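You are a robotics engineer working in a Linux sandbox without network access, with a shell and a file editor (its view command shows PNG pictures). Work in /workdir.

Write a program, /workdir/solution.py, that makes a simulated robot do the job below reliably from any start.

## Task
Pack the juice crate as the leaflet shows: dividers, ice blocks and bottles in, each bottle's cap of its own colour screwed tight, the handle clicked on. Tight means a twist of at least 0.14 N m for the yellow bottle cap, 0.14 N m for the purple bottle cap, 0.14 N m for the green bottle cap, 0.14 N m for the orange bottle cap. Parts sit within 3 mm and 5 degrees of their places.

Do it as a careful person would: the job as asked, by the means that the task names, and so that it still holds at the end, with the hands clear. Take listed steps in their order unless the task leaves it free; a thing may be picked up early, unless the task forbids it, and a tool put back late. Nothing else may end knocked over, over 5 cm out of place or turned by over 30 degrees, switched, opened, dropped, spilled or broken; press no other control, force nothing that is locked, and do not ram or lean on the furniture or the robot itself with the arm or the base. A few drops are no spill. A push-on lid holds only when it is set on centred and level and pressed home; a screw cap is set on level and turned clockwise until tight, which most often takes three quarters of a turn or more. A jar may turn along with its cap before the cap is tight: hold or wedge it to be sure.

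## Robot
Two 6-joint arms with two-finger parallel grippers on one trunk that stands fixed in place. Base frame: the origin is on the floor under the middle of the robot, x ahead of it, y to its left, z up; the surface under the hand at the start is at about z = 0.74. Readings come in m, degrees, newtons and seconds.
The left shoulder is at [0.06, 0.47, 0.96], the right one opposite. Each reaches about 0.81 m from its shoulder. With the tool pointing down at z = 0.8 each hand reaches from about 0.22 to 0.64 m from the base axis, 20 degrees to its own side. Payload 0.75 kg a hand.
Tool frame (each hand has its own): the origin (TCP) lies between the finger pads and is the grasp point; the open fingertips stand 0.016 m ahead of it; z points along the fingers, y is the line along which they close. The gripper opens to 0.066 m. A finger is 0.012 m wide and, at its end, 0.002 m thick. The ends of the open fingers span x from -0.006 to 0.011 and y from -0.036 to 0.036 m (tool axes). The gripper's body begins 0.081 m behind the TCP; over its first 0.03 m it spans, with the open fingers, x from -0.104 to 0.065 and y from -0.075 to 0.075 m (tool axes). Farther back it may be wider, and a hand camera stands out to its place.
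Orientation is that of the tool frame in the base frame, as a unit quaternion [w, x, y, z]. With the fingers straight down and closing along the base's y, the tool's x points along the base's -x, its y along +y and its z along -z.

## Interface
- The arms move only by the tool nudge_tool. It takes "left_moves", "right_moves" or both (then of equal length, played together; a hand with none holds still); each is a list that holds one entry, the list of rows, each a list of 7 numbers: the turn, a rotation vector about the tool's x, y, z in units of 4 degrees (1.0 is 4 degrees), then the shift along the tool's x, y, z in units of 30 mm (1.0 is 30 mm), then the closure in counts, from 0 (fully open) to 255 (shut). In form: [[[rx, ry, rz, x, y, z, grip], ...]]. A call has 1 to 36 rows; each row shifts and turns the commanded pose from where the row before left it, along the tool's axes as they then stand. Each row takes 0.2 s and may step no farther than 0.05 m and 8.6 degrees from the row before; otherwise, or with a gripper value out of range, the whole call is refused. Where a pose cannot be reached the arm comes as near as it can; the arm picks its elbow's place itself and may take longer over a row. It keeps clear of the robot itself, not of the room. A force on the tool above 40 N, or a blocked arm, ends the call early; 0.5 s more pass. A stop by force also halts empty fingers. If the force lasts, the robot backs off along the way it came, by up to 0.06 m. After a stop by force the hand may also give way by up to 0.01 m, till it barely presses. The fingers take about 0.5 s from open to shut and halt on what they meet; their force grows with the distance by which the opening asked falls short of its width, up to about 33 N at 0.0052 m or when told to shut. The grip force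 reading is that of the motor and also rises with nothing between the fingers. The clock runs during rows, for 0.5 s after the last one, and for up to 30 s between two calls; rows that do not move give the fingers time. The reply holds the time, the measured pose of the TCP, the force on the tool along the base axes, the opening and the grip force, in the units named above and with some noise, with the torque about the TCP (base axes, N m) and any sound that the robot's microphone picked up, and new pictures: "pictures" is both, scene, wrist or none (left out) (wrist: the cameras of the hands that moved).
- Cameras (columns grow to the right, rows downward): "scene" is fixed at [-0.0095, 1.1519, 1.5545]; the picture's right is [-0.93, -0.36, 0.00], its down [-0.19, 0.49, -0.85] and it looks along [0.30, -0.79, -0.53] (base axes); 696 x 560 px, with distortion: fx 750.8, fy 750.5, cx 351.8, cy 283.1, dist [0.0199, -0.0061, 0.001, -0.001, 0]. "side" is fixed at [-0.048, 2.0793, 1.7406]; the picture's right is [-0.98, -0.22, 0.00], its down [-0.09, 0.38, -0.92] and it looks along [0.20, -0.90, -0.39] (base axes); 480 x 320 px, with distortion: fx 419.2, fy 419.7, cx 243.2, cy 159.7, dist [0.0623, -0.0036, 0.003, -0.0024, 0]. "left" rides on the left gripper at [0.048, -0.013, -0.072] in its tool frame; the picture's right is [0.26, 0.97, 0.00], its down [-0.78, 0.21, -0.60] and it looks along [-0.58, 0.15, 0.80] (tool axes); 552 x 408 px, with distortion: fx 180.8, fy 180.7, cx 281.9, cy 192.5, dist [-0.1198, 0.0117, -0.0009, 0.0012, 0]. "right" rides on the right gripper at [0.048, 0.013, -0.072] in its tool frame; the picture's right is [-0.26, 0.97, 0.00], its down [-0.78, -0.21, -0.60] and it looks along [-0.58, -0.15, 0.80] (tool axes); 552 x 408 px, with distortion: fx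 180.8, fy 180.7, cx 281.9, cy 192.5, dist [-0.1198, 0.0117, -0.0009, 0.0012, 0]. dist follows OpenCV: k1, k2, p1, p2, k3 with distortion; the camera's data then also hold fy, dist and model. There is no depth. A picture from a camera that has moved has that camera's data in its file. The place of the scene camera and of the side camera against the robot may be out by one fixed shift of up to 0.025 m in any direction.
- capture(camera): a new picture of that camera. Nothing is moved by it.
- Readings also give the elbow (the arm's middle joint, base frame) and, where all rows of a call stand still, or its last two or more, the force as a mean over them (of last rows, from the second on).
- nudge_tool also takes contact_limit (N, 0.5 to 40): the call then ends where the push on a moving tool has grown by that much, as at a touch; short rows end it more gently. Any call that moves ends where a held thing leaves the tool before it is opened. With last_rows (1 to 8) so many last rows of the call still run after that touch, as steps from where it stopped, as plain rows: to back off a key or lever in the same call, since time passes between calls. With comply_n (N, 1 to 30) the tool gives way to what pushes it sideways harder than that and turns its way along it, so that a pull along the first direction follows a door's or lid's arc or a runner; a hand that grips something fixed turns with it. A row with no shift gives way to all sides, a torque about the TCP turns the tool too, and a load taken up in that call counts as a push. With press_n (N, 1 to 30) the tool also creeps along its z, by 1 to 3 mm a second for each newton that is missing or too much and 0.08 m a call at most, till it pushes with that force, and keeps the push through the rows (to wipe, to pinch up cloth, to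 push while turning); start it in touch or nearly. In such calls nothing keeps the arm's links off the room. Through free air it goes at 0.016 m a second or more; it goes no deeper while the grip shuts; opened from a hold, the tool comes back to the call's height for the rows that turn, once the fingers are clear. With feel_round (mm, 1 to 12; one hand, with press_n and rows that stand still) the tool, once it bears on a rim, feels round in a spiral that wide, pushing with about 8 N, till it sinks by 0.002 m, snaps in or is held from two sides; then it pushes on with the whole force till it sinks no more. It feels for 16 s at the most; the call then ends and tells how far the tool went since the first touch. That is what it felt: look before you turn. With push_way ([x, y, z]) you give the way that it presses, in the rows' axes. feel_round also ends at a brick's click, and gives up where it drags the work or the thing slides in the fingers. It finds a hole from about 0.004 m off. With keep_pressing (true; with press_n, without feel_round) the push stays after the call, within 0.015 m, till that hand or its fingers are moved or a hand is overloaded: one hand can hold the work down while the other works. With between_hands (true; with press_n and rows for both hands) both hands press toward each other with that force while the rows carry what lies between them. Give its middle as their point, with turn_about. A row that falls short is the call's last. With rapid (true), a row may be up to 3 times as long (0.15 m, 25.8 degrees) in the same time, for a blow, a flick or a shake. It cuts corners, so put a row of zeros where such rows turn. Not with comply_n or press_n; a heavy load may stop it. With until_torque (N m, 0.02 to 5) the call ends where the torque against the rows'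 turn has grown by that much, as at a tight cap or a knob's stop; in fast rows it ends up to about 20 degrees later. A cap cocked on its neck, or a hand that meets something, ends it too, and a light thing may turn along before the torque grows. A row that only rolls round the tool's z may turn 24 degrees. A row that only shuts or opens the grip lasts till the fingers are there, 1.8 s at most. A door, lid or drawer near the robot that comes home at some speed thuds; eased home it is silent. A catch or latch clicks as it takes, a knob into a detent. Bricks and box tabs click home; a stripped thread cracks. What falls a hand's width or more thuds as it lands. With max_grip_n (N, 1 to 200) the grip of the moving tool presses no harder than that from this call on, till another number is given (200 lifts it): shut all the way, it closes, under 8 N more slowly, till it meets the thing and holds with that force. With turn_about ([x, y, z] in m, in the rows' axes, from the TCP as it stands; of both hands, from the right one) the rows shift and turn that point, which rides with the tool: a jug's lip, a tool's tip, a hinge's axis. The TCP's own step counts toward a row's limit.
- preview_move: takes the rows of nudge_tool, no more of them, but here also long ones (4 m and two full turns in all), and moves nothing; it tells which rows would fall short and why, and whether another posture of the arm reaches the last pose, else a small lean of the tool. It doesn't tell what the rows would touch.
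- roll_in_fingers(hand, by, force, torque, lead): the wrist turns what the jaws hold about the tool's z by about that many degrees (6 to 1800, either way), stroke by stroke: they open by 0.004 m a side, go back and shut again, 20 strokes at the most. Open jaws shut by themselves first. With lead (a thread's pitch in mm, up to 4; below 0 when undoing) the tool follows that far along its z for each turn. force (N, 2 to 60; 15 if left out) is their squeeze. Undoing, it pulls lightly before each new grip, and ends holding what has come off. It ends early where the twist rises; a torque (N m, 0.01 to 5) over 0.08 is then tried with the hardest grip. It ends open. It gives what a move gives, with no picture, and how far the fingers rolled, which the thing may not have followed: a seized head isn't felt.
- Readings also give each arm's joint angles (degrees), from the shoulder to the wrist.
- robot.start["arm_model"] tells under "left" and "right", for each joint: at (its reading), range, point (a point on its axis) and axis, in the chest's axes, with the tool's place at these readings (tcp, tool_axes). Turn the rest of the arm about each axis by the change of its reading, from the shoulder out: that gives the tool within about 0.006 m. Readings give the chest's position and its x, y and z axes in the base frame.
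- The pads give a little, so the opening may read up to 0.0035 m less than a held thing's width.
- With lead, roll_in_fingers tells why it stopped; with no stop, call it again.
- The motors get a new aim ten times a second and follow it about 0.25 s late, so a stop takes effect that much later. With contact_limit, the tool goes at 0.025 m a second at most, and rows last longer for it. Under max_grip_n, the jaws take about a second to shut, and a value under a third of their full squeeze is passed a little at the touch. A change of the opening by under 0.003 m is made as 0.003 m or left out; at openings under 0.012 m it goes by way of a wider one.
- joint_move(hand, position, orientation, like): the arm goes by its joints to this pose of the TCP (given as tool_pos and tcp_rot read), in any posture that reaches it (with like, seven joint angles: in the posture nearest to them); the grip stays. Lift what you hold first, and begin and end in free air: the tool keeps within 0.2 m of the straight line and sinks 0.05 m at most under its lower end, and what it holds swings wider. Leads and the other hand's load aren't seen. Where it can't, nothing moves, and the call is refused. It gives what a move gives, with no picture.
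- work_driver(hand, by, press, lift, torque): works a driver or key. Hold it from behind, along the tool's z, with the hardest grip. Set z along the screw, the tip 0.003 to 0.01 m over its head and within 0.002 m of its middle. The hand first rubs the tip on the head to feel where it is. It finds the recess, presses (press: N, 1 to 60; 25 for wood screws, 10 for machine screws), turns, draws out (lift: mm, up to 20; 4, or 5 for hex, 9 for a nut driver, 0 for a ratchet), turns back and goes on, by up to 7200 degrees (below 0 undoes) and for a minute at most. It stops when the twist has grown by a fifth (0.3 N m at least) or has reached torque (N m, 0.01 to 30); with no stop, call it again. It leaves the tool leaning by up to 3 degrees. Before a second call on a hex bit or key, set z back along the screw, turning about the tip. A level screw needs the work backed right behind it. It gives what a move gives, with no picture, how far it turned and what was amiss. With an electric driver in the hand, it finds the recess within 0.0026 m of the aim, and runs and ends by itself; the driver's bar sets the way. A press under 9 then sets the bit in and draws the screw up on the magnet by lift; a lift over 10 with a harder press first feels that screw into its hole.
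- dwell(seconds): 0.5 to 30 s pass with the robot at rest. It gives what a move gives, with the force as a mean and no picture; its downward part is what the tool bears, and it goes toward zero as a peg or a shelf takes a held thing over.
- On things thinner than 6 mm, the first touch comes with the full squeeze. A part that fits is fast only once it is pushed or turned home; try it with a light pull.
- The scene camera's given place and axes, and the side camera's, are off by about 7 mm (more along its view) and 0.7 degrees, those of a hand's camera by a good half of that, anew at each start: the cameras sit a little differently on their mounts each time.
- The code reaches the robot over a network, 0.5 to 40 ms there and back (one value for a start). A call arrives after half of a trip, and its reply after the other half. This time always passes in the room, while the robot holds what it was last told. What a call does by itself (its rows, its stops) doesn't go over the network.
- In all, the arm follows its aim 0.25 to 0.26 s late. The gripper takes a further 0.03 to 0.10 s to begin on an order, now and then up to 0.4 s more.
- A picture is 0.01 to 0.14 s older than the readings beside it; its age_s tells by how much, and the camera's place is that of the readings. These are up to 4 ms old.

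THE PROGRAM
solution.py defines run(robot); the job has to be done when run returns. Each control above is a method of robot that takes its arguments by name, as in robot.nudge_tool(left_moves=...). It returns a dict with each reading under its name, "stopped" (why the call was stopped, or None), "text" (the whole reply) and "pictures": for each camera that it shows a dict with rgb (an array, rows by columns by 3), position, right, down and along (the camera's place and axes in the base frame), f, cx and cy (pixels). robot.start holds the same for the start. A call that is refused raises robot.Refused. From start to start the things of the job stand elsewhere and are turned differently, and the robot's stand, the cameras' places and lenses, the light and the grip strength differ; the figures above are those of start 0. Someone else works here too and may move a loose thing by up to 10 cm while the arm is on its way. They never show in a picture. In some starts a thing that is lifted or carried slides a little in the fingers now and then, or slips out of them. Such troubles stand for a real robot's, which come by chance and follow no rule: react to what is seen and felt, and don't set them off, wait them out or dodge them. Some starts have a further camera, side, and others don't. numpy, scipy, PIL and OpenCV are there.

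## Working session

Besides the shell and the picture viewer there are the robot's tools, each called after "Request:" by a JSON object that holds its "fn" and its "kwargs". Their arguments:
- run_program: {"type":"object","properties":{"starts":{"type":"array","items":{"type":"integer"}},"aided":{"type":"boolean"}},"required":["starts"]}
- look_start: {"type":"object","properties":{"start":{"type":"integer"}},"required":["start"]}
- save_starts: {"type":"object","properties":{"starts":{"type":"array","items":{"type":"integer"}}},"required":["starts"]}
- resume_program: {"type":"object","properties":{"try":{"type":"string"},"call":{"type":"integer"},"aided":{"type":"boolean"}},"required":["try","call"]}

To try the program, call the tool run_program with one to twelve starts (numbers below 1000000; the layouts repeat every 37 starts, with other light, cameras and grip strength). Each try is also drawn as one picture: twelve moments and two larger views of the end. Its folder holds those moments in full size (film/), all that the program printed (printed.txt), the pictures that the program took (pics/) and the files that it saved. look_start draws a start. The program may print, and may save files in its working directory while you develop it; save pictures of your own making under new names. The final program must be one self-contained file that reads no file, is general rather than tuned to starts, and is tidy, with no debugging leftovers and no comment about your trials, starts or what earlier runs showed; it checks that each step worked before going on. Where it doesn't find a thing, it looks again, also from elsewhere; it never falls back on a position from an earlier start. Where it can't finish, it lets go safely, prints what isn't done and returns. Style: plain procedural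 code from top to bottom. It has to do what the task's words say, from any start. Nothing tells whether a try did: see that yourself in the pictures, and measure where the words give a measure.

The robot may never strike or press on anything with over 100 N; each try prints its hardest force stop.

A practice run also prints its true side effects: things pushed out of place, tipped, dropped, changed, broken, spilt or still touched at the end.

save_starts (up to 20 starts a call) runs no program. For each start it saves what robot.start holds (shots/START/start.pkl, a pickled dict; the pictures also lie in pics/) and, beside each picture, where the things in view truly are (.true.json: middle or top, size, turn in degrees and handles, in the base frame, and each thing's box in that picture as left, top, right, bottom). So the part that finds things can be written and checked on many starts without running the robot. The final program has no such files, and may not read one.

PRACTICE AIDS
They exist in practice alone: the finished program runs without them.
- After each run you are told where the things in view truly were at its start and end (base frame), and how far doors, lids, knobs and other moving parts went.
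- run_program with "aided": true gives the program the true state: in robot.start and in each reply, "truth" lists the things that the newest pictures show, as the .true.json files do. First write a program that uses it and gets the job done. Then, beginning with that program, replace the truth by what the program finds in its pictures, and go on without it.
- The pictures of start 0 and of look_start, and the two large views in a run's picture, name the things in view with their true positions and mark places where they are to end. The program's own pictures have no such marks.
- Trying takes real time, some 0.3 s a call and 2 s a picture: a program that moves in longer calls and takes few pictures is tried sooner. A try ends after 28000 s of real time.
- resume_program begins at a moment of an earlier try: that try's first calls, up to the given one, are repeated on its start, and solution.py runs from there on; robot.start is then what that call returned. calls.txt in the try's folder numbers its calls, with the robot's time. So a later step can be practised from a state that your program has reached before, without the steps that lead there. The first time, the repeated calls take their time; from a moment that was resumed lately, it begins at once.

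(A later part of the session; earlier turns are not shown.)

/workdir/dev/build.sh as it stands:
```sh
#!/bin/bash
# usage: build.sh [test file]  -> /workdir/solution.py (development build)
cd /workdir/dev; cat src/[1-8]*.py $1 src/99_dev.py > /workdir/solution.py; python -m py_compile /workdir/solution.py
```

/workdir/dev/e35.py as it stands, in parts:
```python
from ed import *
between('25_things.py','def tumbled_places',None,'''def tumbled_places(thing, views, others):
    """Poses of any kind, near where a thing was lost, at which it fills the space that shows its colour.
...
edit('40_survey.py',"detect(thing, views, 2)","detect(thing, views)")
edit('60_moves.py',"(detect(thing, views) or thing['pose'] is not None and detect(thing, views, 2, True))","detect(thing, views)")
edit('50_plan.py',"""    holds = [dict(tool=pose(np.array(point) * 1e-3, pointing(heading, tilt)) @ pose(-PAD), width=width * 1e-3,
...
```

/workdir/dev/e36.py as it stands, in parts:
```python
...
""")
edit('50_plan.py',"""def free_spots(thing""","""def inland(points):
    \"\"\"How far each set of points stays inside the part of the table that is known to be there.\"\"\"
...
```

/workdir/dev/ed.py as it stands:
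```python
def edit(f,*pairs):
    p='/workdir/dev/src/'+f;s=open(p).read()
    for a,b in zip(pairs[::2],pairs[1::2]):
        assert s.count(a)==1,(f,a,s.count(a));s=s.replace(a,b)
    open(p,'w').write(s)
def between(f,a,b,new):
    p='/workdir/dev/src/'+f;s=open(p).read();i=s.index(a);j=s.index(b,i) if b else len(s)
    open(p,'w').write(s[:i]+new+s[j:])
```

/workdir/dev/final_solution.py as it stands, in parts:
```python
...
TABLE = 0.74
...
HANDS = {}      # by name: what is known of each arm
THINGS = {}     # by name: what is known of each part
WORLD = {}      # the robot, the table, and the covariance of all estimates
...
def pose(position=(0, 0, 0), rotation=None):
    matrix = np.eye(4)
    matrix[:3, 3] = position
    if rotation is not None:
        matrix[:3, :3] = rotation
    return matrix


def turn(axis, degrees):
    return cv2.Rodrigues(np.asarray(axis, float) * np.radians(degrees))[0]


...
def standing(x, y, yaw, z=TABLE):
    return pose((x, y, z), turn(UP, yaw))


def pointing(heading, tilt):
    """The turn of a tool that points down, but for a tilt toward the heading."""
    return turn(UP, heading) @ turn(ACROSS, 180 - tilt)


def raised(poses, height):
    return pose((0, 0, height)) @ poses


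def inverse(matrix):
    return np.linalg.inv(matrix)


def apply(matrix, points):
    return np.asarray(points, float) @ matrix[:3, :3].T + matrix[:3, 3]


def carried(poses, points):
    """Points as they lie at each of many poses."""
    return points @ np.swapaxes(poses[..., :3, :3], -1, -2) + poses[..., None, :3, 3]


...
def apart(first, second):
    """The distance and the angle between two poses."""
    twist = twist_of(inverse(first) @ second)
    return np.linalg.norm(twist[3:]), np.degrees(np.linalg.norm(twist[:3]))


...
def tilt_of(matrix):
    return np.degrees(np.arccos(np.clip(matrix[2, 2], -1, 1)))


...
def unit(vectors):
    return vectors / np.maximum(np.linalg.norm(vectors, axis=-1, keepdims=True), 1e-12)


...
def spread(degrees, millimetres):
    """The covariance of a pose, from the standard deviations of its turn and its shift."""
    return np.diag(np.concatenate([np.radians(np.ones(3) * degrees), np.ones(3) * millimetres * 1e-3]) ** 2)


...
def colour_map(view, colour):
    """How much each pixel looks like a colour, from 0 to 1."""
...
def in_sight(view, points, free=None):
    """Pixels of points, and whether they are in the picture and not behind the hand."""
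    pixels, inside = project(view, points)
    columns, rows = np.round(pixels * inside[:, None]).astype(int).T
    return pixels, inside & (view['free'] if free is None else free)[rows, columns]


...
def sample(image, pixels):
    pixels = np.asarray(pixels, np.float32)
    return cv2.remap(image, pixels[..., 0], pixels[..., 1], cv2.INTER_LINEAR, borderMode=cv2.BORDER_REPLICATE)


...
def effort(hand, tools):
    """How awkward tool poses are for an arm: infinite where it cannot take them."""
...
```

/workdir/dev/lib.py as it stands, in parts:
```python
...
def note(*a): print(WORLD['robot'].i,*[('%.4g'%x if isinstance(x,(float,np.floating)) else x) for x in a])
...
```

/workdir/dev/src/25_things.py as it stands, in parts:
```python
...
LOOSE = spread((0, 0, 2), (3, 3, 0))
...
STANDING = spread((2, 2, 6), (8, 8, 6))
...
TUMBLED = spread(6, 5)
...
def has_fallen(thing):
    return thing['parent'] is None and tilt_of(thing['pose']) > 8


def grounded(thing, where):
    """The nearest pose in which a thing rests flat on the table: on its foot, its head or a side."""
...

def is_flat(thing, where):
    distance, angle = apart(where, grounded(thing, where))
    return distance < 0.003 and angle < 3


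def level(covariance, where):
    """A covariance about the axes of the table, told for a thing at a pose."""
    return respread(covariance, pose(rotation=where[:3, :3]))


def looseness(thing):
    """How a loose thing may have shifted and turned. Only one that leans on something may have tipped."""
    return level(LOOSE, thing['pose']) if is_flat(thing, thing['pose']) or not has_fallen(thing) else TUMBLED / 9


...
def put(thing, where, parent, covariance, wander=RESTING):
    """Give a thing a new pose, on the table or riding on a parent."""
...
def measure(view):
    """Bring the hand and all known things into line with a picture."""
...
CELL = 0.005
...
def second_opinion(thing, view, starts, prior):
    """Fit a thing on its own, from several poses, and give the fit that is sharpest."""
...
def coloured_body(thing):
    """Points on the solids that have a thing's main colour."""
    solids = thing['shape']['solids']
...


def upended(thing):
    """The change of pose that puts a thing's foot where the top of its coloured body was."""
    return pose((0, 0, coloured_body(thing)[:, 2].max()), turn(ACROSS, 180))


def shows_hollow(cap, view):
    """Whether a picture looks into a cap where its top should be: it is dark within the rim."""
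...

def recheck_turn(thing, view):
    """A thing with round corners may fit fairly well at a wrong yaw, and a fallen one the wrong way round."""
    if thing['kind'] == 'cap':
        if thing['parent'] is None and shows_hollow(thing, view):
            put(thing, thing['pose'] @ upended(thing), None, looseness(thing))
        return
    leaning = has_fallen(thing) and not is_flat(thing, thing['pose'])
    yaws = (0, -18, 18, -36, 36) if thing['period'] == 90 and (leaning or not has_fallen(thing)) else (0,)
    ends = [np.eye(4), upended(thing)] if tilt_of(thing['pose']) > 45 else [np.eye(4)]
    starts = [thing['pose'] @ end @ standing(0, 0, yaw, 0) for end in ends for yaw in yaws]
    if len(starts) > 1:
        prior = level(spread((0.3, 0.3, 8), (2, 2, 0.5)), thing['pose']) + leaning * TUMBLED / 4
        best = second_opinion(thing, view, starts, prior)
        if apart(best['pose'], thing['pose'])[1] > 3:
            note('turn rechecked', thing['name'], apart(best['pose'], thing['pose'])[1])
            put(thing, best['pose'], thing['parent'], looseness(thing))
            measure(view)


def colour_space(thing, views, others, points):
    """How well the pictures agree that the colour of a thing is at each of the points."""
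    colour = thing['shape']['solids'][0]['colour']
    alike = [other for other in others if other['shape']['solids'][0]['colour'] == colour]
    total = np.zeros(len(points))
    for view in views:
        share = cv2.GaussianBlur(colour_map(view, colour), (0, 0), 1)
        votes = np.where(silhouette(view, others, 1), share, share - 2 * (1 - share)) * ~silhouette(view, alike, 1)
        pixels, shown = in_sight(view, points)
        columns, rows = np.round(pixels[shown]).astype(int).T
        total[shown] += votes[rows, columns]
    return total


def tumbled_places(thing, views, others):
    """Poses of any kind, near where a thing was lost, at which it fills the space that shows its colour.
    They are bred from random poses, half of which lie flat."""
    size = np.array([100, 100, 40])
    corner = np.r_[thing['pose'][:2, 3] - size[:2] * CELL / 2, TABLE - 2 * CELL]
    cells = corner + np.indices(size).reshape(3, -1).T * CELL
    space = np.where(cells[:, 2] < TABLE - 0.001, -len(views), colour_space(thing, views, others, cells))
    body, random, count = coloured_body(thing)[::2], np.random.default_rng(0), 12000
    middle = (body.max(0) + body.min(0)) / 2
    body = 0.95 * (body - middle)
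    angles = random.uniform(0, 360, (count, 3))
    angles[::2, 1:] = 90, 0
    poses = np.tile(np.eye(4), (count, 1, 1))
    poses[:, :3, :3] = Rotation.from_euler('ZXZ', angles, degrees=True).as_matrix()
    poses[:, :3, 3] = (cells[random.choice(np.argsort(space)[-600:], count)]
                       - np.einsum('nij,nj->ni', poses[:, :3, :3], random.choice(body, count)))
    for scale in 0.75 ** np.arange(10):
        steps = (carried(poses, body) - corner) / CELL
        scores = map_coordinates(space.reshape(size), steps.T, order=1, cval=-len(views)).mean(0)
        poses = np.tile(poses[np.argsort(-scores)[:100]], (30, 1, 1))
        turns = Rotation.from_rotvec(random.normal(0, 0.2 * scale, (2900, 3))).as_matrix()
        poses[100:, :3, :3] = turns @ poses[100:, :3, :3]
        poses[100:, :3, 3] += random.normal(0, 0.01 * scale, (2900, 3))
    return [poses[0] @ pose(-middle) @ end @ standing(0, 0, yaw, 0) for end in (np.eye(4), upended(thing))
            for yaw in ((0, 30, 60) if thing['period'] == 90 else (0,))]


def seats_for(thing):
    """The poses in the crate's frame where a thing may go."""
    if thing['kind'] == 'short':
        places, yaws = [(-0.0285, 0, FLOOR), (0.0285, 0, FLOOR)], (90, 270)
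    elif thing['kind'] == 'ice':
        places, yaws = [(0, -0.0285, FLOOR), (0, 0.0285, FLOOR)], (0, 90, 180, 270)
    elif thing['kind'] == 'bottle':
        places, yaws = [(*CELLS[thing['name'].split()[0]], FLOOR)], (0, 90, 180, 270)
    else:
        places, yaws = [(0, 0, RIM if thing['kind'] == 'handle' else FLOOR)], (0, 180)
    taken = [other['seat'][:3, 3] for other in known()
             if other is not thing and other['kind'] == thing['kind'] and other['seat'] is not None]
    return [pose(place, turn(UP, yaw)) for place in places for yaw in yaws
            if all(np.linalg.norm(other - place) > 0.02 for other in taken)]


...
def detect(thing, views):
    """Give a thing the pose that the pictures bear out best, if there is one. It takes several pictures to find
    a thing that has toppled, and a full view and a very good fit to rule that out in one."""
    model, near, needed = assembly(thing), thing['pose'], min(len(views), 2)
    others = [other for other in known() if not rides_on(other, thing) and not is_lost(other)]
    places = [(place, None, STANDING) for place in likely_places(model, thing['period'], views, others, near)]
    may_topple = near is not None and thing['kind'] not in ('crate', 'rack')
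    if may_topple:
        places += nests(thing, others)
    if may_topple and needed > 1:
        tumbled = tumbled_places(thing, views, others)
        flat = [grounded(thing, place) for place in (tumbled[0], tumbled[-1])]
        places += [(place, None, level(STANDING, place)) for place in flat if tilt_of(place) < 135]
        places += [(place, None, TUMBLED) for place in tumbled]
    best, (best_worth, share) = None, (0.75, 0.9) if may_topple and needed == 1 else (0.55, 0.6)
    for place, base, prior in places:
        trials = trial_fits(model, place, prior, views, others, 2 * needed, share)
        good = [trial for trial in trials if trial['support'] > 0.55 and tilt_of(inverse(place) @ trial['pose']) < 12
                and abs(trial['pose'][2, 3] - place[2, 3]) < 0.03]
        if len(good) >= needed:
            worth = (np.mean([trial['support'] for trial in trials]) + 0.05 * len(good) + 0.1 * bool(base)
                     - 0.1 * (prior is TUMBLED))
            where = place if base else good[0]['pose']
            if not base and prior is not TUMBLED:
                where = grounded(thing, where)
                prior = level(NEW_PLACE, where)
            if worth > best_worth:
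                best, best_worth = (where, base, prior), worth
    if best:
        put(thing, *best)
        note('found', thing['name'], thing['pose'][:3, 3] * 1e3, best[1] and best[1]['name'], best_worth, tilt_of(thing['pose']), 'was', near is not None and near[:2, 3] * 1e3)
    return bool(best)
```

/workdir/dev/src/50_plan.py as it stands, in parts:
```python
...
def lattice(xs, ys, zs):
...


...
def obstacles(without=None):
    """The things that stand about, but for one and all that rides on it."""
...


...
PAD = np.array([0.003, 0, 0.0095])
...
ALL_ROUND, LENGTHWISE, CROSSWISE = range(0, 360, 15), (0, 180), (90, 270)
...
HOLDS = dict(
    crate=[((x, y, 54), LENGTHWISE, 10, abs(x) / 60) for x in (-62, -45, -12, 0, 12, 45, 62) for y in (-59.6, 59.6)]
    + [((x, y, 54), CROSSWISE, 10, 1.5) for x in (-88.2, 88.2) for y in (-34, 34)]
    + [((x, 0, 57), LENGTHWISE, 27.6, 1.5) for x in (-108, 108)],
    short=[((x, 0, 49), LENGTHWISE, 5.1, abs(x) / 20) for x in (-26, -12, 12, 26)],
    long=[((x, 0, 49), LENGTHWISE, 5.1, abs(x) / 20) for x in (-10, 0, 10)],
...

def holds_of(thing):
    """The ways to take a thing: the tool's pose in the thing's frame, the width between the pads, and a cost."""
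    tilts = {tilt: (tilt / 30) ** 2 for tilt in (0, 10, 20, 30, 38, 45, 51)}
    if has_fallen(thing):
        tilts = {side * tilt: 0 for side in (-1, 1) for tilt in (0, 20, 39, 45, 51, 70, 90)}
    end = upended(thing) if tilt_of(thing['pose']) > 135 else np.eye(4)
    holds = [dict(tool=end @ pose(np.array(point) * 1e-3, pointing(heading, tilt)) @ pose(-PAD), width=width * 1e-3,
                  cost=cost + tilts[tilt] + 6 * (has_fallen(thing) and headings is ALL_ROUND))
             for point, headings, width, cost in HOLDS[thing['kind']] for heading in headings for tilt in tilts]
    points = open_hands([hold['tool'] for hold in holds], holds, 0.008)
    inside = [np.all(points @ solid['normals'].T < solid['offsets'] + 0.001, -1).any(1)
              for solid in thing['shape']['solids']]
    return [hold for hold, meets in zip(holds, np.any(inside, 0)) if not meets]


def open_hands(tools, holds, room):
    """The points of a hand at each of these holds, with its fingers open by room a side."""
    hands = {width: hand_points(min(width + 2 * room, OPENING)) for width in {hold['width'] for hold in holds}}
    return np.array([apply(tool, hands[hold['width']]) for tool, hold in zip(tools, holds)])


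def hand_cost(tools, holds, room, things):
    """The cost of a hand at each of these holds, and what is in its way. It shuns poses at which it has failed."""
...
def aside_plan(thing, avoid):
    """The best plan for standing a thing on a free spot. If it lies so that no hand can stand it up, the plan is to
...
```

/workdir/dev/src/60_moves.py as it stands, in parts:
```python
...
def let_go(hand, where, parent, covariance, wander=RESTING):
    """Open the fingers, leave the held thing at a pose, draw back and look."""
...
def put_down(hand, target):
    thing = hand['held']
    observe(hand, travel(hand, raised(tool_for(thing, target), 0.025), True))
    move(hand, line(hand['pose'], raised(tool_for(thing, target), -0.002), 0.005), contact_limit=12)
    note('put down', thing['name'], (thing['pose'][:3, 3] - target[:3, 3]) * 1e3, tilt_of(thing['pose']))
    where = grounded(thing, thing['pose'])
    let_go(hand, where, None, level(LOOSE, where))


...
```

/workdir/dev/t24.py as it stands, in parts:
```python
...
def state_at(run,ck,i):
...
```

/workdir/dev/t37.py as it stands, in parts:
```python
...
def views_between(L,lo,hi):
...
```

```bash
cd /workdir/dev; python - <<'E'
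from ed import *
between('25_things.py','def recheck_turn(','def colour_space(','''def is_reversed(thing, where, views):
    """Whether pictures show a fallen bottle or ice block the other way round: its foot has no white middle."""
    votes = 0
    for view, (way, end) in product(views, ((1, where), (-1, where @ upended(thing)))):
        foot = apply(end, lattice(range(-8, 9, 4), range(-8, 9, 4), [0]))
        pixels, shown = in_sight(view, foot)
        if shown.all() and unit(foot.mean(0) - view['camera'][:3, 3]) @ end[:3, 2] > 0.25:
            plain = sample(colour_map(view, thing['shape']['solids'][0]['colour']), pixels[None]).mean()
            votes += way if plain > 0.7 else -way
    return thing['period'] == 90 and votes < 0


def recheck_turn(thing, view):
    """A loose thing may fit fairly well the wrong way round, and one with round corners at a wrong turn."""
    fallen = has_fallen(thing)
    if (thing['kind'] == 'cap' and thing['parent'] is None and shows_hollow(thing, view)
            or fallen and is_reversed(thing, thing['pose'], [view])):
        put(thing, thing['pose'] @ upended(thing), None, looseness(thing))
    if thing['period'] == 90 and not (fallen and is_flat(thing, thing['pose'])):
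        starts = [thing['pose'] @ standing(0, 0, yaw, 0) for yaw in (0, -18, 18, -36, 36)]
        best = second_opinion(thing, view, starts, spread((0.3, 0.3, 8), (2, 2, 0.5)) + fallen * TUMBLED / 4)
        if apart(best['pose'], thing['pose'])[1] > 3:
            note('turn rechecked', thing['name'], apart(best['pose'], thing['pose'])[1])
            put(thing, best['pose'], thing['parent'], looseness(thing))
            measure(view)


''')
edit('25_things.py','''    return [poses[0] @ pose(-middle) @ end @ standing(0, 0, yaw, 0) for end in (np.eye(4), upended(thing))
            for yaw in ((0, 30, 60) if thing['period'] == 90 else (0,))]
''','''    ends = [poses[0] @ pose(-middle) @ end for end in (np.eye(4), upended(thing))]
    return [where for where in ends if not is_reversed(thing, where, views)]
''','''    if may_topple and needed > 1:
        tumbled = tumbled_places(thing, views, others)
        flat = [grounded(thing, place) for place in (tumbled[0], tumbled[-1])]
        places += [(place, None, level(STANDING, place)) for place in flat if tilt_of(place) < 135]
        places += [(place, None, TUMBLED) for place in tumbled]
''','''    for place in tumbled_places(thing, views, others) if may_topple and needed > 1 else ():
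        flat, yaws = grounded(thing, place), (0, 30, 60) if thing['period'] == 90 else (0,)
        places += [(flat, None, level(STANDING, flat))] if tilt_of(flat) < 135 else []
        places += [(place @ standing(0, 0, yaw, 0), None, TUMBLED) for yaw in yaws]
''')
E
cat > t39.py <<'E'
from t37 import *
import lib;G=vars(lib);_tf=trial_fits
def tf(model,place,prior,*a):
    T=_tf(model,place,prior,*a)
    if tilt_of(place)>20: print('      ',place[:3,3]*1e3,place[:3,2],'T' if prior is TUMBLED else 'F',['%.2f/%.0f/%.0f'%(t['support'],tilt_of(inverse(place)@t['pose']),1e3*(t['pose'][2,3]-place[2,3])) for t in T])
    return T
G['trial_fits']=tf
CASES=CASES+[('033_start1',60,76,89,109,'yellow bottle'),('033_start1',60,92,105,109,'yellow bottle'),('033_start2',45,45,58,90,'yellow bottle'),('033_start1',132,132,145,147,'handle'),('033_start3',115,115,128,146,'handle'),('033_start4',96,96,109,111,'handle')]
for run,ck,lo,hi,good,name in [CASES[int(i)] for i in sys.argv[1:]]:
    L=state_at(run,ck,good);t=THINGS[name];P=grounded(t,t['pose']);print(run,name,'good',P[:3,3]*1e3,P[:3,2])
    state_at(run,ck,hi-1);t=THINGS[name];V=views_between(L,lo,hi);t['lost']=True
    detect(t,V)
E
python t39.py 0 1 9 10 11 12 13 14 2>&1 | cut -c1-170
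```

```text
033_start1 first ice block good [367.66 247.89 763.4 ] [-0.27  0.96  0.  ]
       [341.76 342.5  763.4 ] [ 0.24 -0.97 -0.  ] F ['0.95/2/-1', '0.98/1/0', '0.99/2/-1', '0.97/1/-2']
       [341.97 342.42 761.94] [ 0.24 -0.97  0.07] T ['0.95/3/-2', '1.00/4/-0', '0.99/5/0', '0.97/2/-1']
       [341.97 342.42 761.94] [ 0.24 -0.97  0.07] T ['0.94/3/-5', '0.99/6/-2', '0.75/5/3', '0.95/1/-3']
       [341.97 342.42 761.94] [ 0.24 -0.97  0.07] T ['0.88/4/0', '0.93/5/1', '0.98/5/-0', '0.94/3/-3']
0 found first ice block [341.7  338.98 763.4 ] None 1.172 90 was [366.72 353.5 ]
033_start1 yellow bottle good [ 371.65 -339.    763.91] [-0.23  0.97 -0.  ]
       [ 347.21 -239.25  763.91] [ 0.24 -0.97  0.  ] F ['0.40/8/6', '0.76/1/4', '0.52/1/2', '0.80/1/1']
       [ 349.41 -244.45  795.67] [ 0.21 -0.89 -0.39] T ['0.44/4/3', '0.48/2/-1', '0.53/4/-1', '0.70/7/-4']
       [ 349.41 -244.45  795.67] [ 0.21 -0.89 -0.39] T ['0.58/4/2', '0.59/4/-3', '0.62/10/-3', '0.80/8/-0']
       [ 349.41 -244.45  795.67] [ 0.21 -0.89 -0.39] T ['0.57/8/-2', '0.55/4/-1', '0.62/10/-3', '0.70/7/-5']
0 found yellow bottle [ 347.43 -246.72  797.63] None 0.7446 109.4 was [ 374.61 -330.81]
033_start1 yellow bottle good [ 371.65 -339.    763.91] [-0.23  0.97 -0.  ]
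       [ 350.19 -238.05  763.91] [ 0.2  -0.98  0.  ] F ['0.39/5/5', '0.75/1/3', '0.53/1/2', '0.81/2/2']
       [ 352.01 -241.36  789.08] [ 0.18 -0.93 -0.32] T ['0.44/2/1', '0.40/4/3', '0.51/3/0', '0.76/8/-5']
       [ 352.01 -241.36  789.08] [ 0.18 -0.93 -0.32] T ['0.63/4/-2', '0.68/9/2', '0.67/8/1', '0.62/7/-2']
       [ 352.01 -241.36  789.08] [ 0.18 -0.93 -0.32] T ['0.64/6/-0', '0.72/11/-6', '0.63/8/0', '0.77/8/-6']
0 found yellow bottle [ 352.43 -240.18  789.05] None 0.7885 102.4 was [ 345.16 -240.79]
033_start1 yellow bottle good [ 371.65 -339.    763.91] [-0.23  0.97 -0.  ]
       [ 348.45 -239.13  763.91] [ 0.24 -0.97 -0.  ] F ['0.47/1/1', '0.38/8/6', '0.54/1/3', '0.80/1/3']
       [ 350.95 -243.58  793.78] [ 0.21 -0.91 -0.37] T ['0.39/2/0', '0.41/6/2', '0.50/4/-2', '0.71/7/-4']
       [ 350.95 -243.58  793.78] [ 0.21 -0.91 -0.37] T ['0.61/3/-3', '0.61/4/2', '0.64/6/1', '0.65/6/-3']
       [ 350.95 -243.58  793.78] [ 0.21 -0.91 -0.37] T ['0.63/5/-1', '0.60/9/-5', '0.64/8/-3', '0.72/7/-5']
0 found yellow bottle [ 352.82 -242.61  793.02] None 0.748 107.7 was [ 352.14 -239.86]
033_start2 yellow bottle good [ 447.65 -246.47  763.91] [-0.13  0.99 -0.  ]
       [ 431.72 -145.05  763.91] [ 0.2  -0.98  0.  ] F ['0.78/3/2', '0.96/3/1', '0.79/3/0', '0.72/4/1']
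       [ 429.62 -148.    786.86] [ 0.23 -0.94 -0.26] T ['0.73/1/-4', '0.74/3/-3', '0.56/12/-7', '0.68/2/1']
       [ 429.62 -148.    786.86] [ 0.23 -0.94 -0.26] T ['0.73/2/-4', '0.80/4/-6', '0.82/6/-6', '0.46/3/-3']
       [ 429.62 -148.    786.86] [ 0.23 -0.94 -0.26] T ['0.68/1/-5', '0.86/4/-5', '0.81/7/-6', '0.58/4/-0']
0 found yellow bottle [ 433.13 -144.64  763.91] None 1.012 90 was [ 420.54 -272.58]
033_start1 handle good [408.58 452.4  751.95] [-0.88 -0.48 -0.  ]
       [404.93 444.78 751.95] [-0.89 -0.46 -0.  ] F ['0.63/2/-7', '0.75/4/34', '0.19/2/0', '0.41/2/-1']
       [404.82 444.95 780.96] [-0.89 -0.46 -0.03] T ['0.84/3/-0', '0.83/3/5', '0.75/3/0', '0.74/4/-1']
       [290.97 386.51 751.95] [0.89 0.46 0.  ] F ['0.28/4/26', '0.31/4/-7', '0.13/3/-3', '0.25/2/-3']
       [291.08 386.34 777.67] [0.89 0.46 0.03] T ['0.33/3/5', '0.52/2/3', '0.50/1/0', '0.60/0/-0']
0 found handle [408.54 452.13 780.85] None 0.8918 88.75 was [404.36 440.87]
033_start3 handle good [404.43 467.31 751.95] [ 0.86 -0.51  0.  ]
       [412.26 454.96 751.95] [ 0.89 -0.45  0.  ] F ['0.85/3/6', '0.75/3/7', '0.87/4/3', '0.90/1/4']
       [412.58 455.04 772.7 ] [ 0.89 -0.45 -0.09] T ['0.85/4/-9', '0.77/6/5', '0.88/4/-4', '0.93/4/-1']
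       [526.41 397.06 751.95] [-0.89  0.45 -0.  ] F ['0.36/4/2', '0.53/3/0', '0.46/3/-2', '0.37/2/3']
       [526.08 396.97 761.33] [-0.89  0.45  0.09] T ['0.36/6/-2', '0.55/6/-1', '0.52/5/-1', '0.32/5/-1']
0 found handle [408.24 465.97 751.95] None 1.043 90 was [434.06 443.31]
033_start4 handle good [435.08 438.17 740.  ] [0. 0. 1.]
       [439.78 430.76 757.66] [0.1  0.52 0.85] T ['0.89/2/-6', '0.89/5/-11', '0.95/5/-14', '0.86/1/-8']
       [452.76 497.66 866.01] [-0.1  -0.52 -0.85] T ['0.24/7/8', '0.37/8/3', '0.36/7/8', '0.45/1/5']
0 found handle [434.88 426.42 751.91] None 0.9966 33.31 was [451.91 430.19]
```

```bash
cd /workdir/dev; python - <<'E'
from ed import *
between('25_things.py','def tumbled_places(','def seats_for(','''def fullest_pose(space, corner, body, poses, steps):
    """Breed poses, by random steps in turn and shift, till a body fills a space best."""
    random = np.random.default_rng(0)
    for scale in 0.75 ** np.arange(10):
        cells = (carried(poses, body) - corner) / CELL
        scores = map_coordinates(space, cells.T, order=1, cval=space.min()).mean(0)
        poses = np.tile(poses[np.argsort(-scores)[:100]], (30, 1, 1))
        twists = random.normal(0, scale, (2900, 6)) * steps
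        poses[100:, :3, :3] = Rotation.from_rotvec(twists[:, :3]).as_matrix() @ poses[100:, :3, :3]
        poses[100:, :3, 3] += twists[:, 3:]
    return poses[0]


def tumbled_places(thing, views, others):
    """Poses near where a thing was lost, lying flat or leaning, at which it fills the space that shows its colour.
    Each comes with what it rides on and a covariance."""
    size = np.array([100, 100, 40])
    corner = np.r_[thing['pose'][:2, 3] - size[:2] * CELL / 2, TABLE - 2 * CELL]
    cells = corner + np.indices(size).reshape(3, -1).T * CELL
    space = np.where(cells[:, 2] < TABLE - 0.001, -len(views), colour_space(thing, views, others, cells))
    body, random, count = coloured_body(thing)[::2], np.random.default_rng(0), 6000
    middle = (body.max(0) + body.min(0)) / 2
    body = 0.95 * (body - middle)
    places = []
    for flat in (True, False):
        angles = random.uniform(0, 360, (count, 3))
        poses = np.tile(np.eye(4), (count, 1, 1))
        poses[:, :3, :3] = Rotation.from_euler('ZXZ', angles * (1, 0, 0) + (0, 90, 0) if flat else angles,
                                               degrees=True).as_matrix()
        poses[:, :3, 3] = (cells[random.choice(np.argsort(space)[-600:], count)]
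                           - np.einsum('nij,nj->ni', poses[:, :3, :3], random.choice(body, count)))
        if flat:
            poses[:, 2, 3] = TABLE + body[:, 1].max()
        steps = (0, 0, 0.2, 0.01, 0.01, 0) if flat else (0.2, 0.2, 0.2, 0.01, 0.01, 0.01)
        best = fullest_pose(space.reshape(size), corner, body, poses, steps) @ pose(-middle)
        yaws = (0, 30, 60) if thing['period'] == 90 and not flat else (0,)
        places += [(best @ end @ standing(0, 0, yaw, 0), None, level(STANDING, best) if flat else TUMBLED)
                   for end in (np.eye(4), upended(thing)) for yaw in yaws]
    return places


''')
edit('25_things.py','''    for place in tumbled_places(thing, views, others) if may_topple and needed > 1 else ():
        flat, yaws = grounded(thing, place), (0, 30, 60) if thing['period'] == 90 else (0,)
        places += [(flat, None, level(STANDING, flat))] if tilt_of(flat) < 135 else []
        places += [(place @ standing(0, 0, yaw, 0), None, TUMBLED) for yaw in yaws]
''','''    if may_topple and needed > 1:
        places += tumbled_places(thing, views, others)
''','''            if worth > best_worth:
                best, best_worth''','''            if worth > best_worth and not (tilt_of(where) > 45 and is_reversed(thing, where, views)):
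                best, best_worth''')
E
time python t39.py 0 1 9 10 11 2 3 4 5 6 7 8 12 13 14 2>&1 | cut -c1-150 | grep -v " T \["
```

```text
033_start1 first ice block good [367.66 247.89 763.4 ] [-0.27  0.96  0.  ]
       [366.65 249.99 762.23] [-0.27  0.96  0.  ] F ['0.95/1/3', '0.98/0/1', '0.95/1/0', '0.81/1/-2']
       [340.   343.47 762.23] [ 0.27 -0.96 -0.  ] F ['0.93/0/-0', '0.99/1/1', '0.99/1/0', '0.97/1/-1']
0 found first ice block [341.66 338.94 763.4 ] None 1.171 90 was [366.72 353.5 ]
033_start1 yellow bottle good [ 371.65 -339.    763.91] [-0.23  0.97 -0.  ]
       [ 348.84 -243.54  762.71] [ 0.24 -0.97  0.  ] F ['0.40/7/6', '0.76/1/5', '0.52/1/3', '0.80/1/2']
       [ 373.8  -344.92  762.71] [-0.24  0.97 -0.  ] F ['0.55/1/5', '0.61/5/3', '0.36/7/5', '0.86/1/3']
0 found yellow bottle [ 367.5  -340.39  763.91] None 0.7476 90 was [ 374.61 -330.81]
033_start1 yellow bottle good [ 371.65 -339.    763.91] [-0.23  0.97 -0.  ]
       [ 349.95 -242.65  762.71] [ 0.23 -0.97  0.  ] F ['0.75/1/4', '0.39/7/6', '0.54/0/3', '0.79/1/3']
       [ 373.67 -344.32  762.71] [-0.23  0.97 -0.  ] F ['0.52/1/1', '0.59/1/5', '0.83/1/4', '0.36/6/5']
0 found yellow bottle [ 352.42 -239.92  788.49] None 0.7883 101.8 was [ 345.16 -240.79]
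033_start1 yellow bottle good [ 371.65 -339.    763.91] [-0.23  0.97 -0.  ]
       [ 347.69 -243.66  762.71] [ 0.25 -0.97  0.  ] F ['0.48/1/2', '0.38/8/7', '0.54/2/4', '0.77/1/4']
       [ 373.85 -344.72  762.71] [-0.25  0.97 -0.  ] F ['0.60/2/5', '0.53/1/2', '0.83/1/4', '0.34/8/4']
0 found yellow bottle [ 352.98 -242.93  793.74] None 0.7489 108.3 was [ 352.14 -239.86]
033_start2 yellow bottle good [ 447.65 -246.47  763.91] [-0.13  0.99 -0.  ]
       [ 435.05 -145.8   762.71] [ 0.15 -0.99  0.  ] F ['0.78/1/2', '0.96/1/1', '0.76/1/0', '0.71/1/1']
       [ 451.1  -248.96  762.71] [-0.15  0.99 -0.  ] F ['0.97/1/1', '0.96/1/1', '0.92/1/-1', '0.96/2/-0']
0 found yellow bottle [ 448.42 -246.22  763.91] None 1.153 90 was [ 420.54 -272.58]
033_start2 first ice block good [338.86 274.01 763.4 ] [ 0.49 -0.87 -0.  ]
       [338.83 272.65 762.23] [ 0.5  -0.86  0.  ] F ['0.98/1/2', '0.92/0/0', '0.99/1/-0', '0.93/1/2']
       [387.83 188.7  762.23] [-0.5   0.86 -0.  ] F ['0.97/1/2', '0.92/0/-2', '0.86/1/-2', '0.91/1/2']
0 found first ice block [338.85 274.   763.4 ] None 1.157 90 was [312.57 265.25]
033_start2 yellow bottle good [ 447.65 -246.47  763.91] [-0.13  0.99 -0.  ]
       [ 435.27 -144.15  762.71] [ 0.15 -0.99  0.  ] F ['0.79/1/3', '0.96/1/0', '0.82/1/-0', '0.78/1/1']
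       [ 451.01 -247.36  762.71] [-0.15  0.99 -0.  ] F ['0.98/1/0', '0.96/1/0', '0.94/1/-1', '0.96/1/-0']
0 found yellow bottle [ 448.79 -245.81  763.91] None 1.16 90 was [ 436.25 -150.73]
033_start3 first ice block good [399.4  381.68 763.4 ] [ 0.46 -0.89 -0.  ]
       [399.97 381.53 762.23] [ 0.46 -0.89  0.  ] F ['0.93/0/1', '0.99/0/-0', '0.95/0/-1', '0.96/0/-1']
       [444.64 295.2  762.23] [-0.46  0.89 -0.  ] F ['0.98/0/-2', '0.88/0/0', '0.94/0/0', '0.98/0/2']
0 found first ice block [398.19 381.9  763.4 ] None 1.156 90 was [365.77 298.7 ]
033_start3 yellow bottle good [ 417.9  -247.17  763.91] [-0.04  1.   -0.  ]
       [ 413.58 -145.01  762.71] [ 0.05 -1.    0.  ] F ['0.85/2/1', '0.95/1/2', '0.81/1/4', '0.77/1/1']
       [ 419.03 -249.27  762.71] [-0.05  1.   -0.  ] F ['0.99/1/-0', '0.96/1/-1', '0.85/0/-1', '0.94/1/-0']
0 found yellow bottle [ 417.66 -246.88  763.91] None 1.134 90 was [ 435.41 -271.4 ]
033_start4 first ice block good [365.59 325.75 763.4 ] [ 0.91 -0.42  0.  ]
       [450.66 285.23 762.23] [-0.9   0.43  0.  ] F ['0.95/1/1', '0.92/0/-2', '0.96/1/1', '0.71/1/-2']
       [362.98 327.18 762.23] [ 0.9  -0.43 -0.  ] F ['0.93/0/-3', '0.96/1/0', '0.97/1/3', '0.87/1/-0']
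0 found first ice block [365.58 325.21 763.4 ] None 1.133 90 was [346.65 323.77]
033_start4 yellow bottle good [ 503.65 -379.62  763.91] [0. 1. 0.]
       [ 504.12 -278.64  762.71] [ 0. -1.  0.] F ['0.87/0/-0', '0.83/0/1', '0.85/1/0', '0.76/1/-3']
       [ 504.51 -383.04  762.71] [-0.  1. -0.] F ['0.94/1/-1', '0.95/0/-1', '0.97/0/-0', '0.99/0/-2']
0 found yellow bottle [ 504.65 -378.95  763.91] None 1.163 90 was [ 496.58 -393.62]
031_start28 first ice block good [474.47 211.05 763.4 ] [-0.43  0.9   0.  ]
       [471.56 210.16 762.23] [-0.41  0.91  0.  ] F ['0.64/2/1', '0.37/6/3', '0.34/6/3', '0.62/1/0']
       [431.56 298.74 762.23] [ 0.41 -0.91 -0.  ] F ['0.35/7/3', '0.60/2/1', '0.62/1/-1', '0.38/1/1']
0 found first ice block [474.41 209.52 774.66] None 1.082 89.52 was [474.51 214.53]
033_start1 handle good [408.58 452.4  751.95] [-0.88 -0.48 -0.  ]
       [399.08 449.3  750.26] [-0.91 -0.41  0.  ] F ['0.63/3/-7', '0.76/7/36', '0.19/2/-1', '0.42/1/-2']
       [282.21 397.08 750.26] [ 0.91  0.41 -0.  ] F ['0.25/2/-4', '0.33/7/-7', '0.14/1/-1', '0.28/1/-3']
0 found handle [408.56 452.09 780.76] None 0.8868 88.7 was [404.36 440.87]
033_start3 handle good [404.43 467.31 751.95] [ 0.86 -0.51  0.  ]
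       [419.13 455.71 750.26] [ 0.91 -0.41  0.  ] F ['0.85/5/7', '0.73/6/8', '0.89/7/4', '0.89/3/4']
       [536.01 403.55 750.26] [-0.91  0.41 -0.  ] F ['0.36/6/3', '0.52/6/-2', '0.46/6/-3', '0.35/3/1']
0 found handle [408.4  465.87 751.95] None 1.043 90 was [434.06 443.31]
033_start4 handle good [435.08 438.17 740.  ] [0. 0. 1.]
       [289.85 515.05 750.26] [0.43 0.9  0.  ] F ['0.00/0/0', '0.00/0/0']
       [344.43 630.83 750.26] [-0.43 -0.9  -0.  ] F ['0.10/15/-0', '0.02/1/2']
0 found handle [434.93 426.58 751.74] None 0.9991 33.26 was [451.91 430.19]
real	0m50.475s
user	0m51.556s
sys	0m0.694s
```

```bash
cd /workdir/dev; python - <<'E'
from ed import *
between('25_things.py','''    places = []
    for flat in (True, False):''','def seats_for(','''    found = []
    for flat in (True, False):
        angles = random.uniform(0, 360, (count, 3)) * (1, not flat, not flat) + (0, 90, 0)
        poses = np.tile(np.eye(4), (count, 1, 1))
        poses[:, :3, :3] = Rotation.from_euler('ZXZ', angles, degrees=True).as_matrix()
        poses[:, :3, 3] = (cells[random.choice(np.argsort(space)[-600:], count)]
                           - np.einsum('nij,nj->ni', poses[:, :3, :3], random.choice(body, count)))
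        if flat:
            poses[:, 2, 3] = TABLE + body[:, 1].max()
        steps = (0, 0, 0.2, 0.01, 0.01, 0) if flat else (0.2, 0.2, 0.2, 0.01, 0.01, 0.01)
        found.append(fullest_pose(space.reshape(size), corner, body, poses, steps) @ pose(-middle))
    lying, leaning = found
    places = [(lying, level(STANDING, lying)), (leaning, TUMBLED)]
    if thing['period'] == 90:
        places += [(raised(lying @ standing(0, 0, 45, 0), 0.006), TUMBLED), (leaning @ standing(0, 0, 45, 0), TUMBLED)]
    return [(place @ end, None, prior) for place, prior in places for end in (np.eye(4), upended(thing))]


''')
edit('25_things.py','''    """Poses near where a thing was lost, lying flat or leaning, at which it fills the space that shows its colour.
    Each comes with what it rides on and a covariance."""''','''    """Poses near where a thing was lost at which it fills the space that shows its colour: lying on a side or on a
    round corner, or leaning. Each comes with what it rides on and a covariance."""''')
between('50_plan.py','def holds_of(','def open_hands(','''def holds_of(thing):
    """The ways to take a thing, coming down on it: the tool's pose in the thing's frame, the width between the pads,
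    and a cost. An ice block that lies on a corner is taken across its corners."""
    ways, tilts, heights = HOLDS[thing['kind']], {tilt: (tilt / 30) ** 2 for tilt in (0, 10, 20, 30, 38, 45, 51)}, [0]
    if has_fallen(thing):
        ways = ways + [((0, 0, 80), range(45, 360, 90), 58, 3)] * (thing['kind'] == 'ice')
        tilts, heights = {side * tilt: 0 for side in (-1, 1) for tilt in (0, 20, 39, 45, 51, 70, 90)}, [0, 0.015, 0.03]
    end = upended(thing) if tilt_of(thing['pose']) > 135 else np.eye(4)
    holds = [dict(tool=end @ pose(np.array(point) * 1e-3, pointing(heading, tilt)) @ pose(-PAD), width=width * 1e-3,
                  cost=cost + tilts[tilt] + 6 * (has_fallen(thing) and headings is ALL_ROUND))
             for point, headings, width, cost in ways for heading in headings for tilt in tilts]
    points = open_hands([hold['tool'] for hold in holds], holds, 0.008)
    points = np.hstack([points + height * thing['pose'][2, :3] for height in heights])
    inside = [np.all(points @ solid['normals'].T < solid['offsets'] + 0.001, -1).any(1)
              for solid in thing['shape']['solids']]
    return [hold for hold, meets in zip(holds, np.any(inside, 0)) if not meets]


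''')
E
time python t39.py 1 9 10 8 14 2>&1 | cut -c1-150 | grep -v " [TF] \["
cat > t40.py <<'E'
from t37 import *
for run,ck,i,name in (('033_start2',22,35,'first ice block'),('031_start28',94,150,'first ice block'),('033_start1',60,109,'yellow bottle')):
    L=state_at(run,ck,i);t=THINGS[name];WORLD['failures']=[]
    H=holds_of(t);T=t['pose']@np.array([h['tool'] for h in H]);c,b=hand_cost(T,H,.008,obstacles(t));e=np.min([effort(h,T) for h in HANDS.values()],0)
    print(run,t['pose'][:3,3],t['pose'][2,:3],len(H))
    for k in np.argsort(np.minimum(c,50)+np.minimum(e,40))[:12]: print('   ',H[k]['width'],'tilt %.0f'%(180-tilt_of(H[k]['tool'])),'z',T[k][:3,2],'%.1f %.1f'%(c[k],e[k]),[x['name'] for x in b[k]])
    p=aside_plan(t,());print(p and (p['cost'],p['hold']['width'],tilt_of(p['target']),[x['name'] for x in p['blockers']]))
E
python t40.py
```

```text
033_start1 yellow bottle good [ 371.65 -339.    763.91] [-0.23  0.97 -0.  ]
0 found yellow bottle [ 372.11 -339.7   772.47] None 1.013 91.5 was [ 374.61 -330.81]
033_start1 yellow bottle good [ 371.65 -339.    763.91] [-0.23  0.97 -0.  ]
0 found yellow bottle [ 372.14 -339.43  768.48] None 1.04 91.12 was [ 345.16 -240.79]
033_start1 yellow bottle good [ 371.65 -339.    763.91] [-0.23  0.97 -0.  ]
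0 found yellow bottle [ 372.53 -339.73  772.29] None 1.018 91.49 was [ 352.14 -239.86]
031_start28 first ice block good [474.47 211.05 763.4 ] [-0.43  0.9   0.  ]
0 found first ice block [474.47 209.55 774.73] None 1.086 89.39 was [474.51 214.53]
033_start4 handle good [435.08 438.17 740.  ] [0. 0. 1.]
0 found handle [434.8  426.23 752.11] None 0.9976 33.35 was [451.91 430.19]
033_start2 [0.34 0.27 0.76] [-0.  1. -0.] 26
    0.047 tilt 90 z [-0. -0. -1.] inf 0.0 []
    0.047 tilt 70 z [-0.17  0.3  -0.94] inf 0.0 []
    0.047 tilt 51 z [-0.31  0.55 -0.78] inf 0.1 []
    0.047 tilt 45 z [-0.35  0.62 -0.71] inf 0.4 []
    0.047 tilt 90 z [-0.  0. -1.] inf 1.3 []
    0.047 tilt 70 z [-0.17  0.3  -0.94] inf 1.7 []
    0.047 tilt 39 z [-0.38  0.68 -0.63] inf 1.8 []
    0.047 tilt 51 z [-0.31  0.55 -0.78] inf 1.8 []
    0.047 tilt 45 z [-0.35  0.62 -0.71] inf 2.0 []
    0.047 tilt 39 z [-0.38  0.68 -0.63] inf 2.9 []
    0.047 tilt 51 z [-0.31  0.55  0.78] inf inf ['yellow cap']
    0.047 tilt 45 z [-0.35  0.62  0.71] inf inf ['yellow cap']
None
031_start28 [0.47 0.21 0.77] [-0.67  0.74  0.  ] 26
    0.058 tilt 90 z [-0.04 -0.02 -1.  ] 0.0 0.0 []
    0.058 tilt 70 z [ 0.11 -0.33 -0.94] 0.0 0.2 []
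    0.058 tilt 90 z [-0.04 -0.02 -1.  ] 0.8 0.4 []
    0.058 tilt 51 z [ 0.24 -0.58 -0.78] 1.4 0.9 []
    0.058 tilt 70 z [ 0.11 -0.33 -0.94] 5.5 0.2 ['handle']
    0.058 tilt 51 z [ 0.24 -0.58 -0.78] 5.5 0.7 ['handle']
    0.058 tilt 45 z [ 0.27 -0.65 -0.71] 5.5 0.9 ['handle']
    0.058 tilt 45 z [ 0.27 -0.65 -0.71] 5.5 1.4 ['handle']
    0.058 tilt 39 z [ 0.31 -0.71 -0.63] 5.5 1.9 ['handle']
    0.058 tilt 39 z [ 0.31 -0.71 -0.63] inf 1.0 ['handle']
    0.058 tilt 20 z [ 0.39 -0.86 -0.34] inf 1.3 ['handle']
    0.058 tilt 0 z [ 0.43 -0.9  -0.  ] inf 1.3 ['handle']
(np.float64(4.639977759641172), 0.058, np.float64(0.0), [])
033_start1 [ 0.37 -0.34  0.77] [ 0.7   0.71 -0.  ] 103
    0.032 tilt 90 z [ 0.  0. -1.] 0.0 0.0 []
    0.032 tilt 90 z [ 0.  0. -1.] 0.0 0.0 []
    0.032 tilt 70 z [ 0.08 -0.33 -0.94] 0.0 0.0 []
    0.032 tilt 70 z [ 0.32 -0.28 -0.91] 0.0 0.1 []
    0.032 tilt 51 z [ 0.34 -0.57 -0.75] 0.0 0.2 []
    0.032 tilt 70 z [ 0.54 -0.22 -0.81] 0.0 0.4 []
    0.032 tilt 70 z [-0.16 -0.39 -0.91] 0.3 0.1 []
    0.032 tilt 90 z [-0.25 -0.06 -0.97] 0.4 0.0 []
    0.032 tilt 70 z [ 0.08 -0.33 -0.94] 0.0 0.5 []
    0.032 tilt 90 z [ 0.25  0.06 -0.97] 0.0 0.6 []
    0.032 tilt 45 z [ 0.34 -0.65 -0.68] 0.6 0.2 []
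    0.032 tilt 70 z [-0.38 -0.44 -0.82] 0.9 0.0 []
(np.float64(6.7434542636953445), 0.032, np.float64(0.0), [])
real	0m17.756s
user	0m18.031s
sys	0m0.341s
```

```bash
cd /workdir/dev; python - <<'E'
from ed import *
between('25_things.py','def is_flat(','def level(','')
edit('25_things.py','''    """How a loose thing may have shifted and turned. Only one that leans on something may have tipped."""
    return level(LOOSE, thing['pose']) if is_flat(thing, thing['pose']) or not has_fallen(thing) else TUMBLED / 9
''','''    """How a loose thing may have shifted and turned. One that has fallen may lean on something."""
    return level(LOOSE, thing['pose']) + has_fallen(thing) * TUMBLED / 12
''','''    if thing['period'] == 90 and not (fallen and is_flat(thing, thing['pose'])):
        starts = [thing['pose'] @ standing(0, 0, yaw, 0) for yaw in (0, -18, 18, -36, 36)]
''','''    if thing['period'] == 90:
        starts = [thing['pose'] @ standing(0, 0, yaw, 0) for yaw in ((0, 45) if fallen else (0, -18, 18, -36, 36))]
''')
edit('60_moves.py','''    let_go(hand, where, None, level(LOOSE, where))
''','''    let_go(hand, where, None, level(LOOSE, where))
''')
E
grep -n "def put_down" -A9 src/60_moves.py; python t35.py 0,f,1 3,w,2 5,f,3 2>&1 | cut -c1-250; ./build.sh test_fall.py
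```

```text
254:def put_down(hand, target):
255-    thing = hand['held']
256-    observe(hand, travel(hand, raised(tool_for(thing, target), 0.025), True))
257-    move(hand, line(hand['pose'], raised(tool_for(thing, target), -0.002), 0.005), contact_limit=12)
258-    note('put down', thing['name'], (thing['pose'][:3, 3] - target[:3, 3]) * 1e3, tilt_of(thing['pose']))
259-    where = grounded(thing, thing['pose'])
260-    let_go(hand, where, None, level(LOOSE, where))
261-
262-
263-def set_aside(thing, avoid=(), depth=0):
0,f,1 PUT [0.41 0.41] | aside green cap left 8.3 [] | aside green cap left 8.4 [] | took 5s
3,w,2 PUT [ 0.33 -0.18] | aside green cap right 8.0 [] | took 1s
5,f,3 PUT [ 0.28 -0.24] | aside green cap right 7.1 [] | aside green cap right 8.7 [] | took 5s
```

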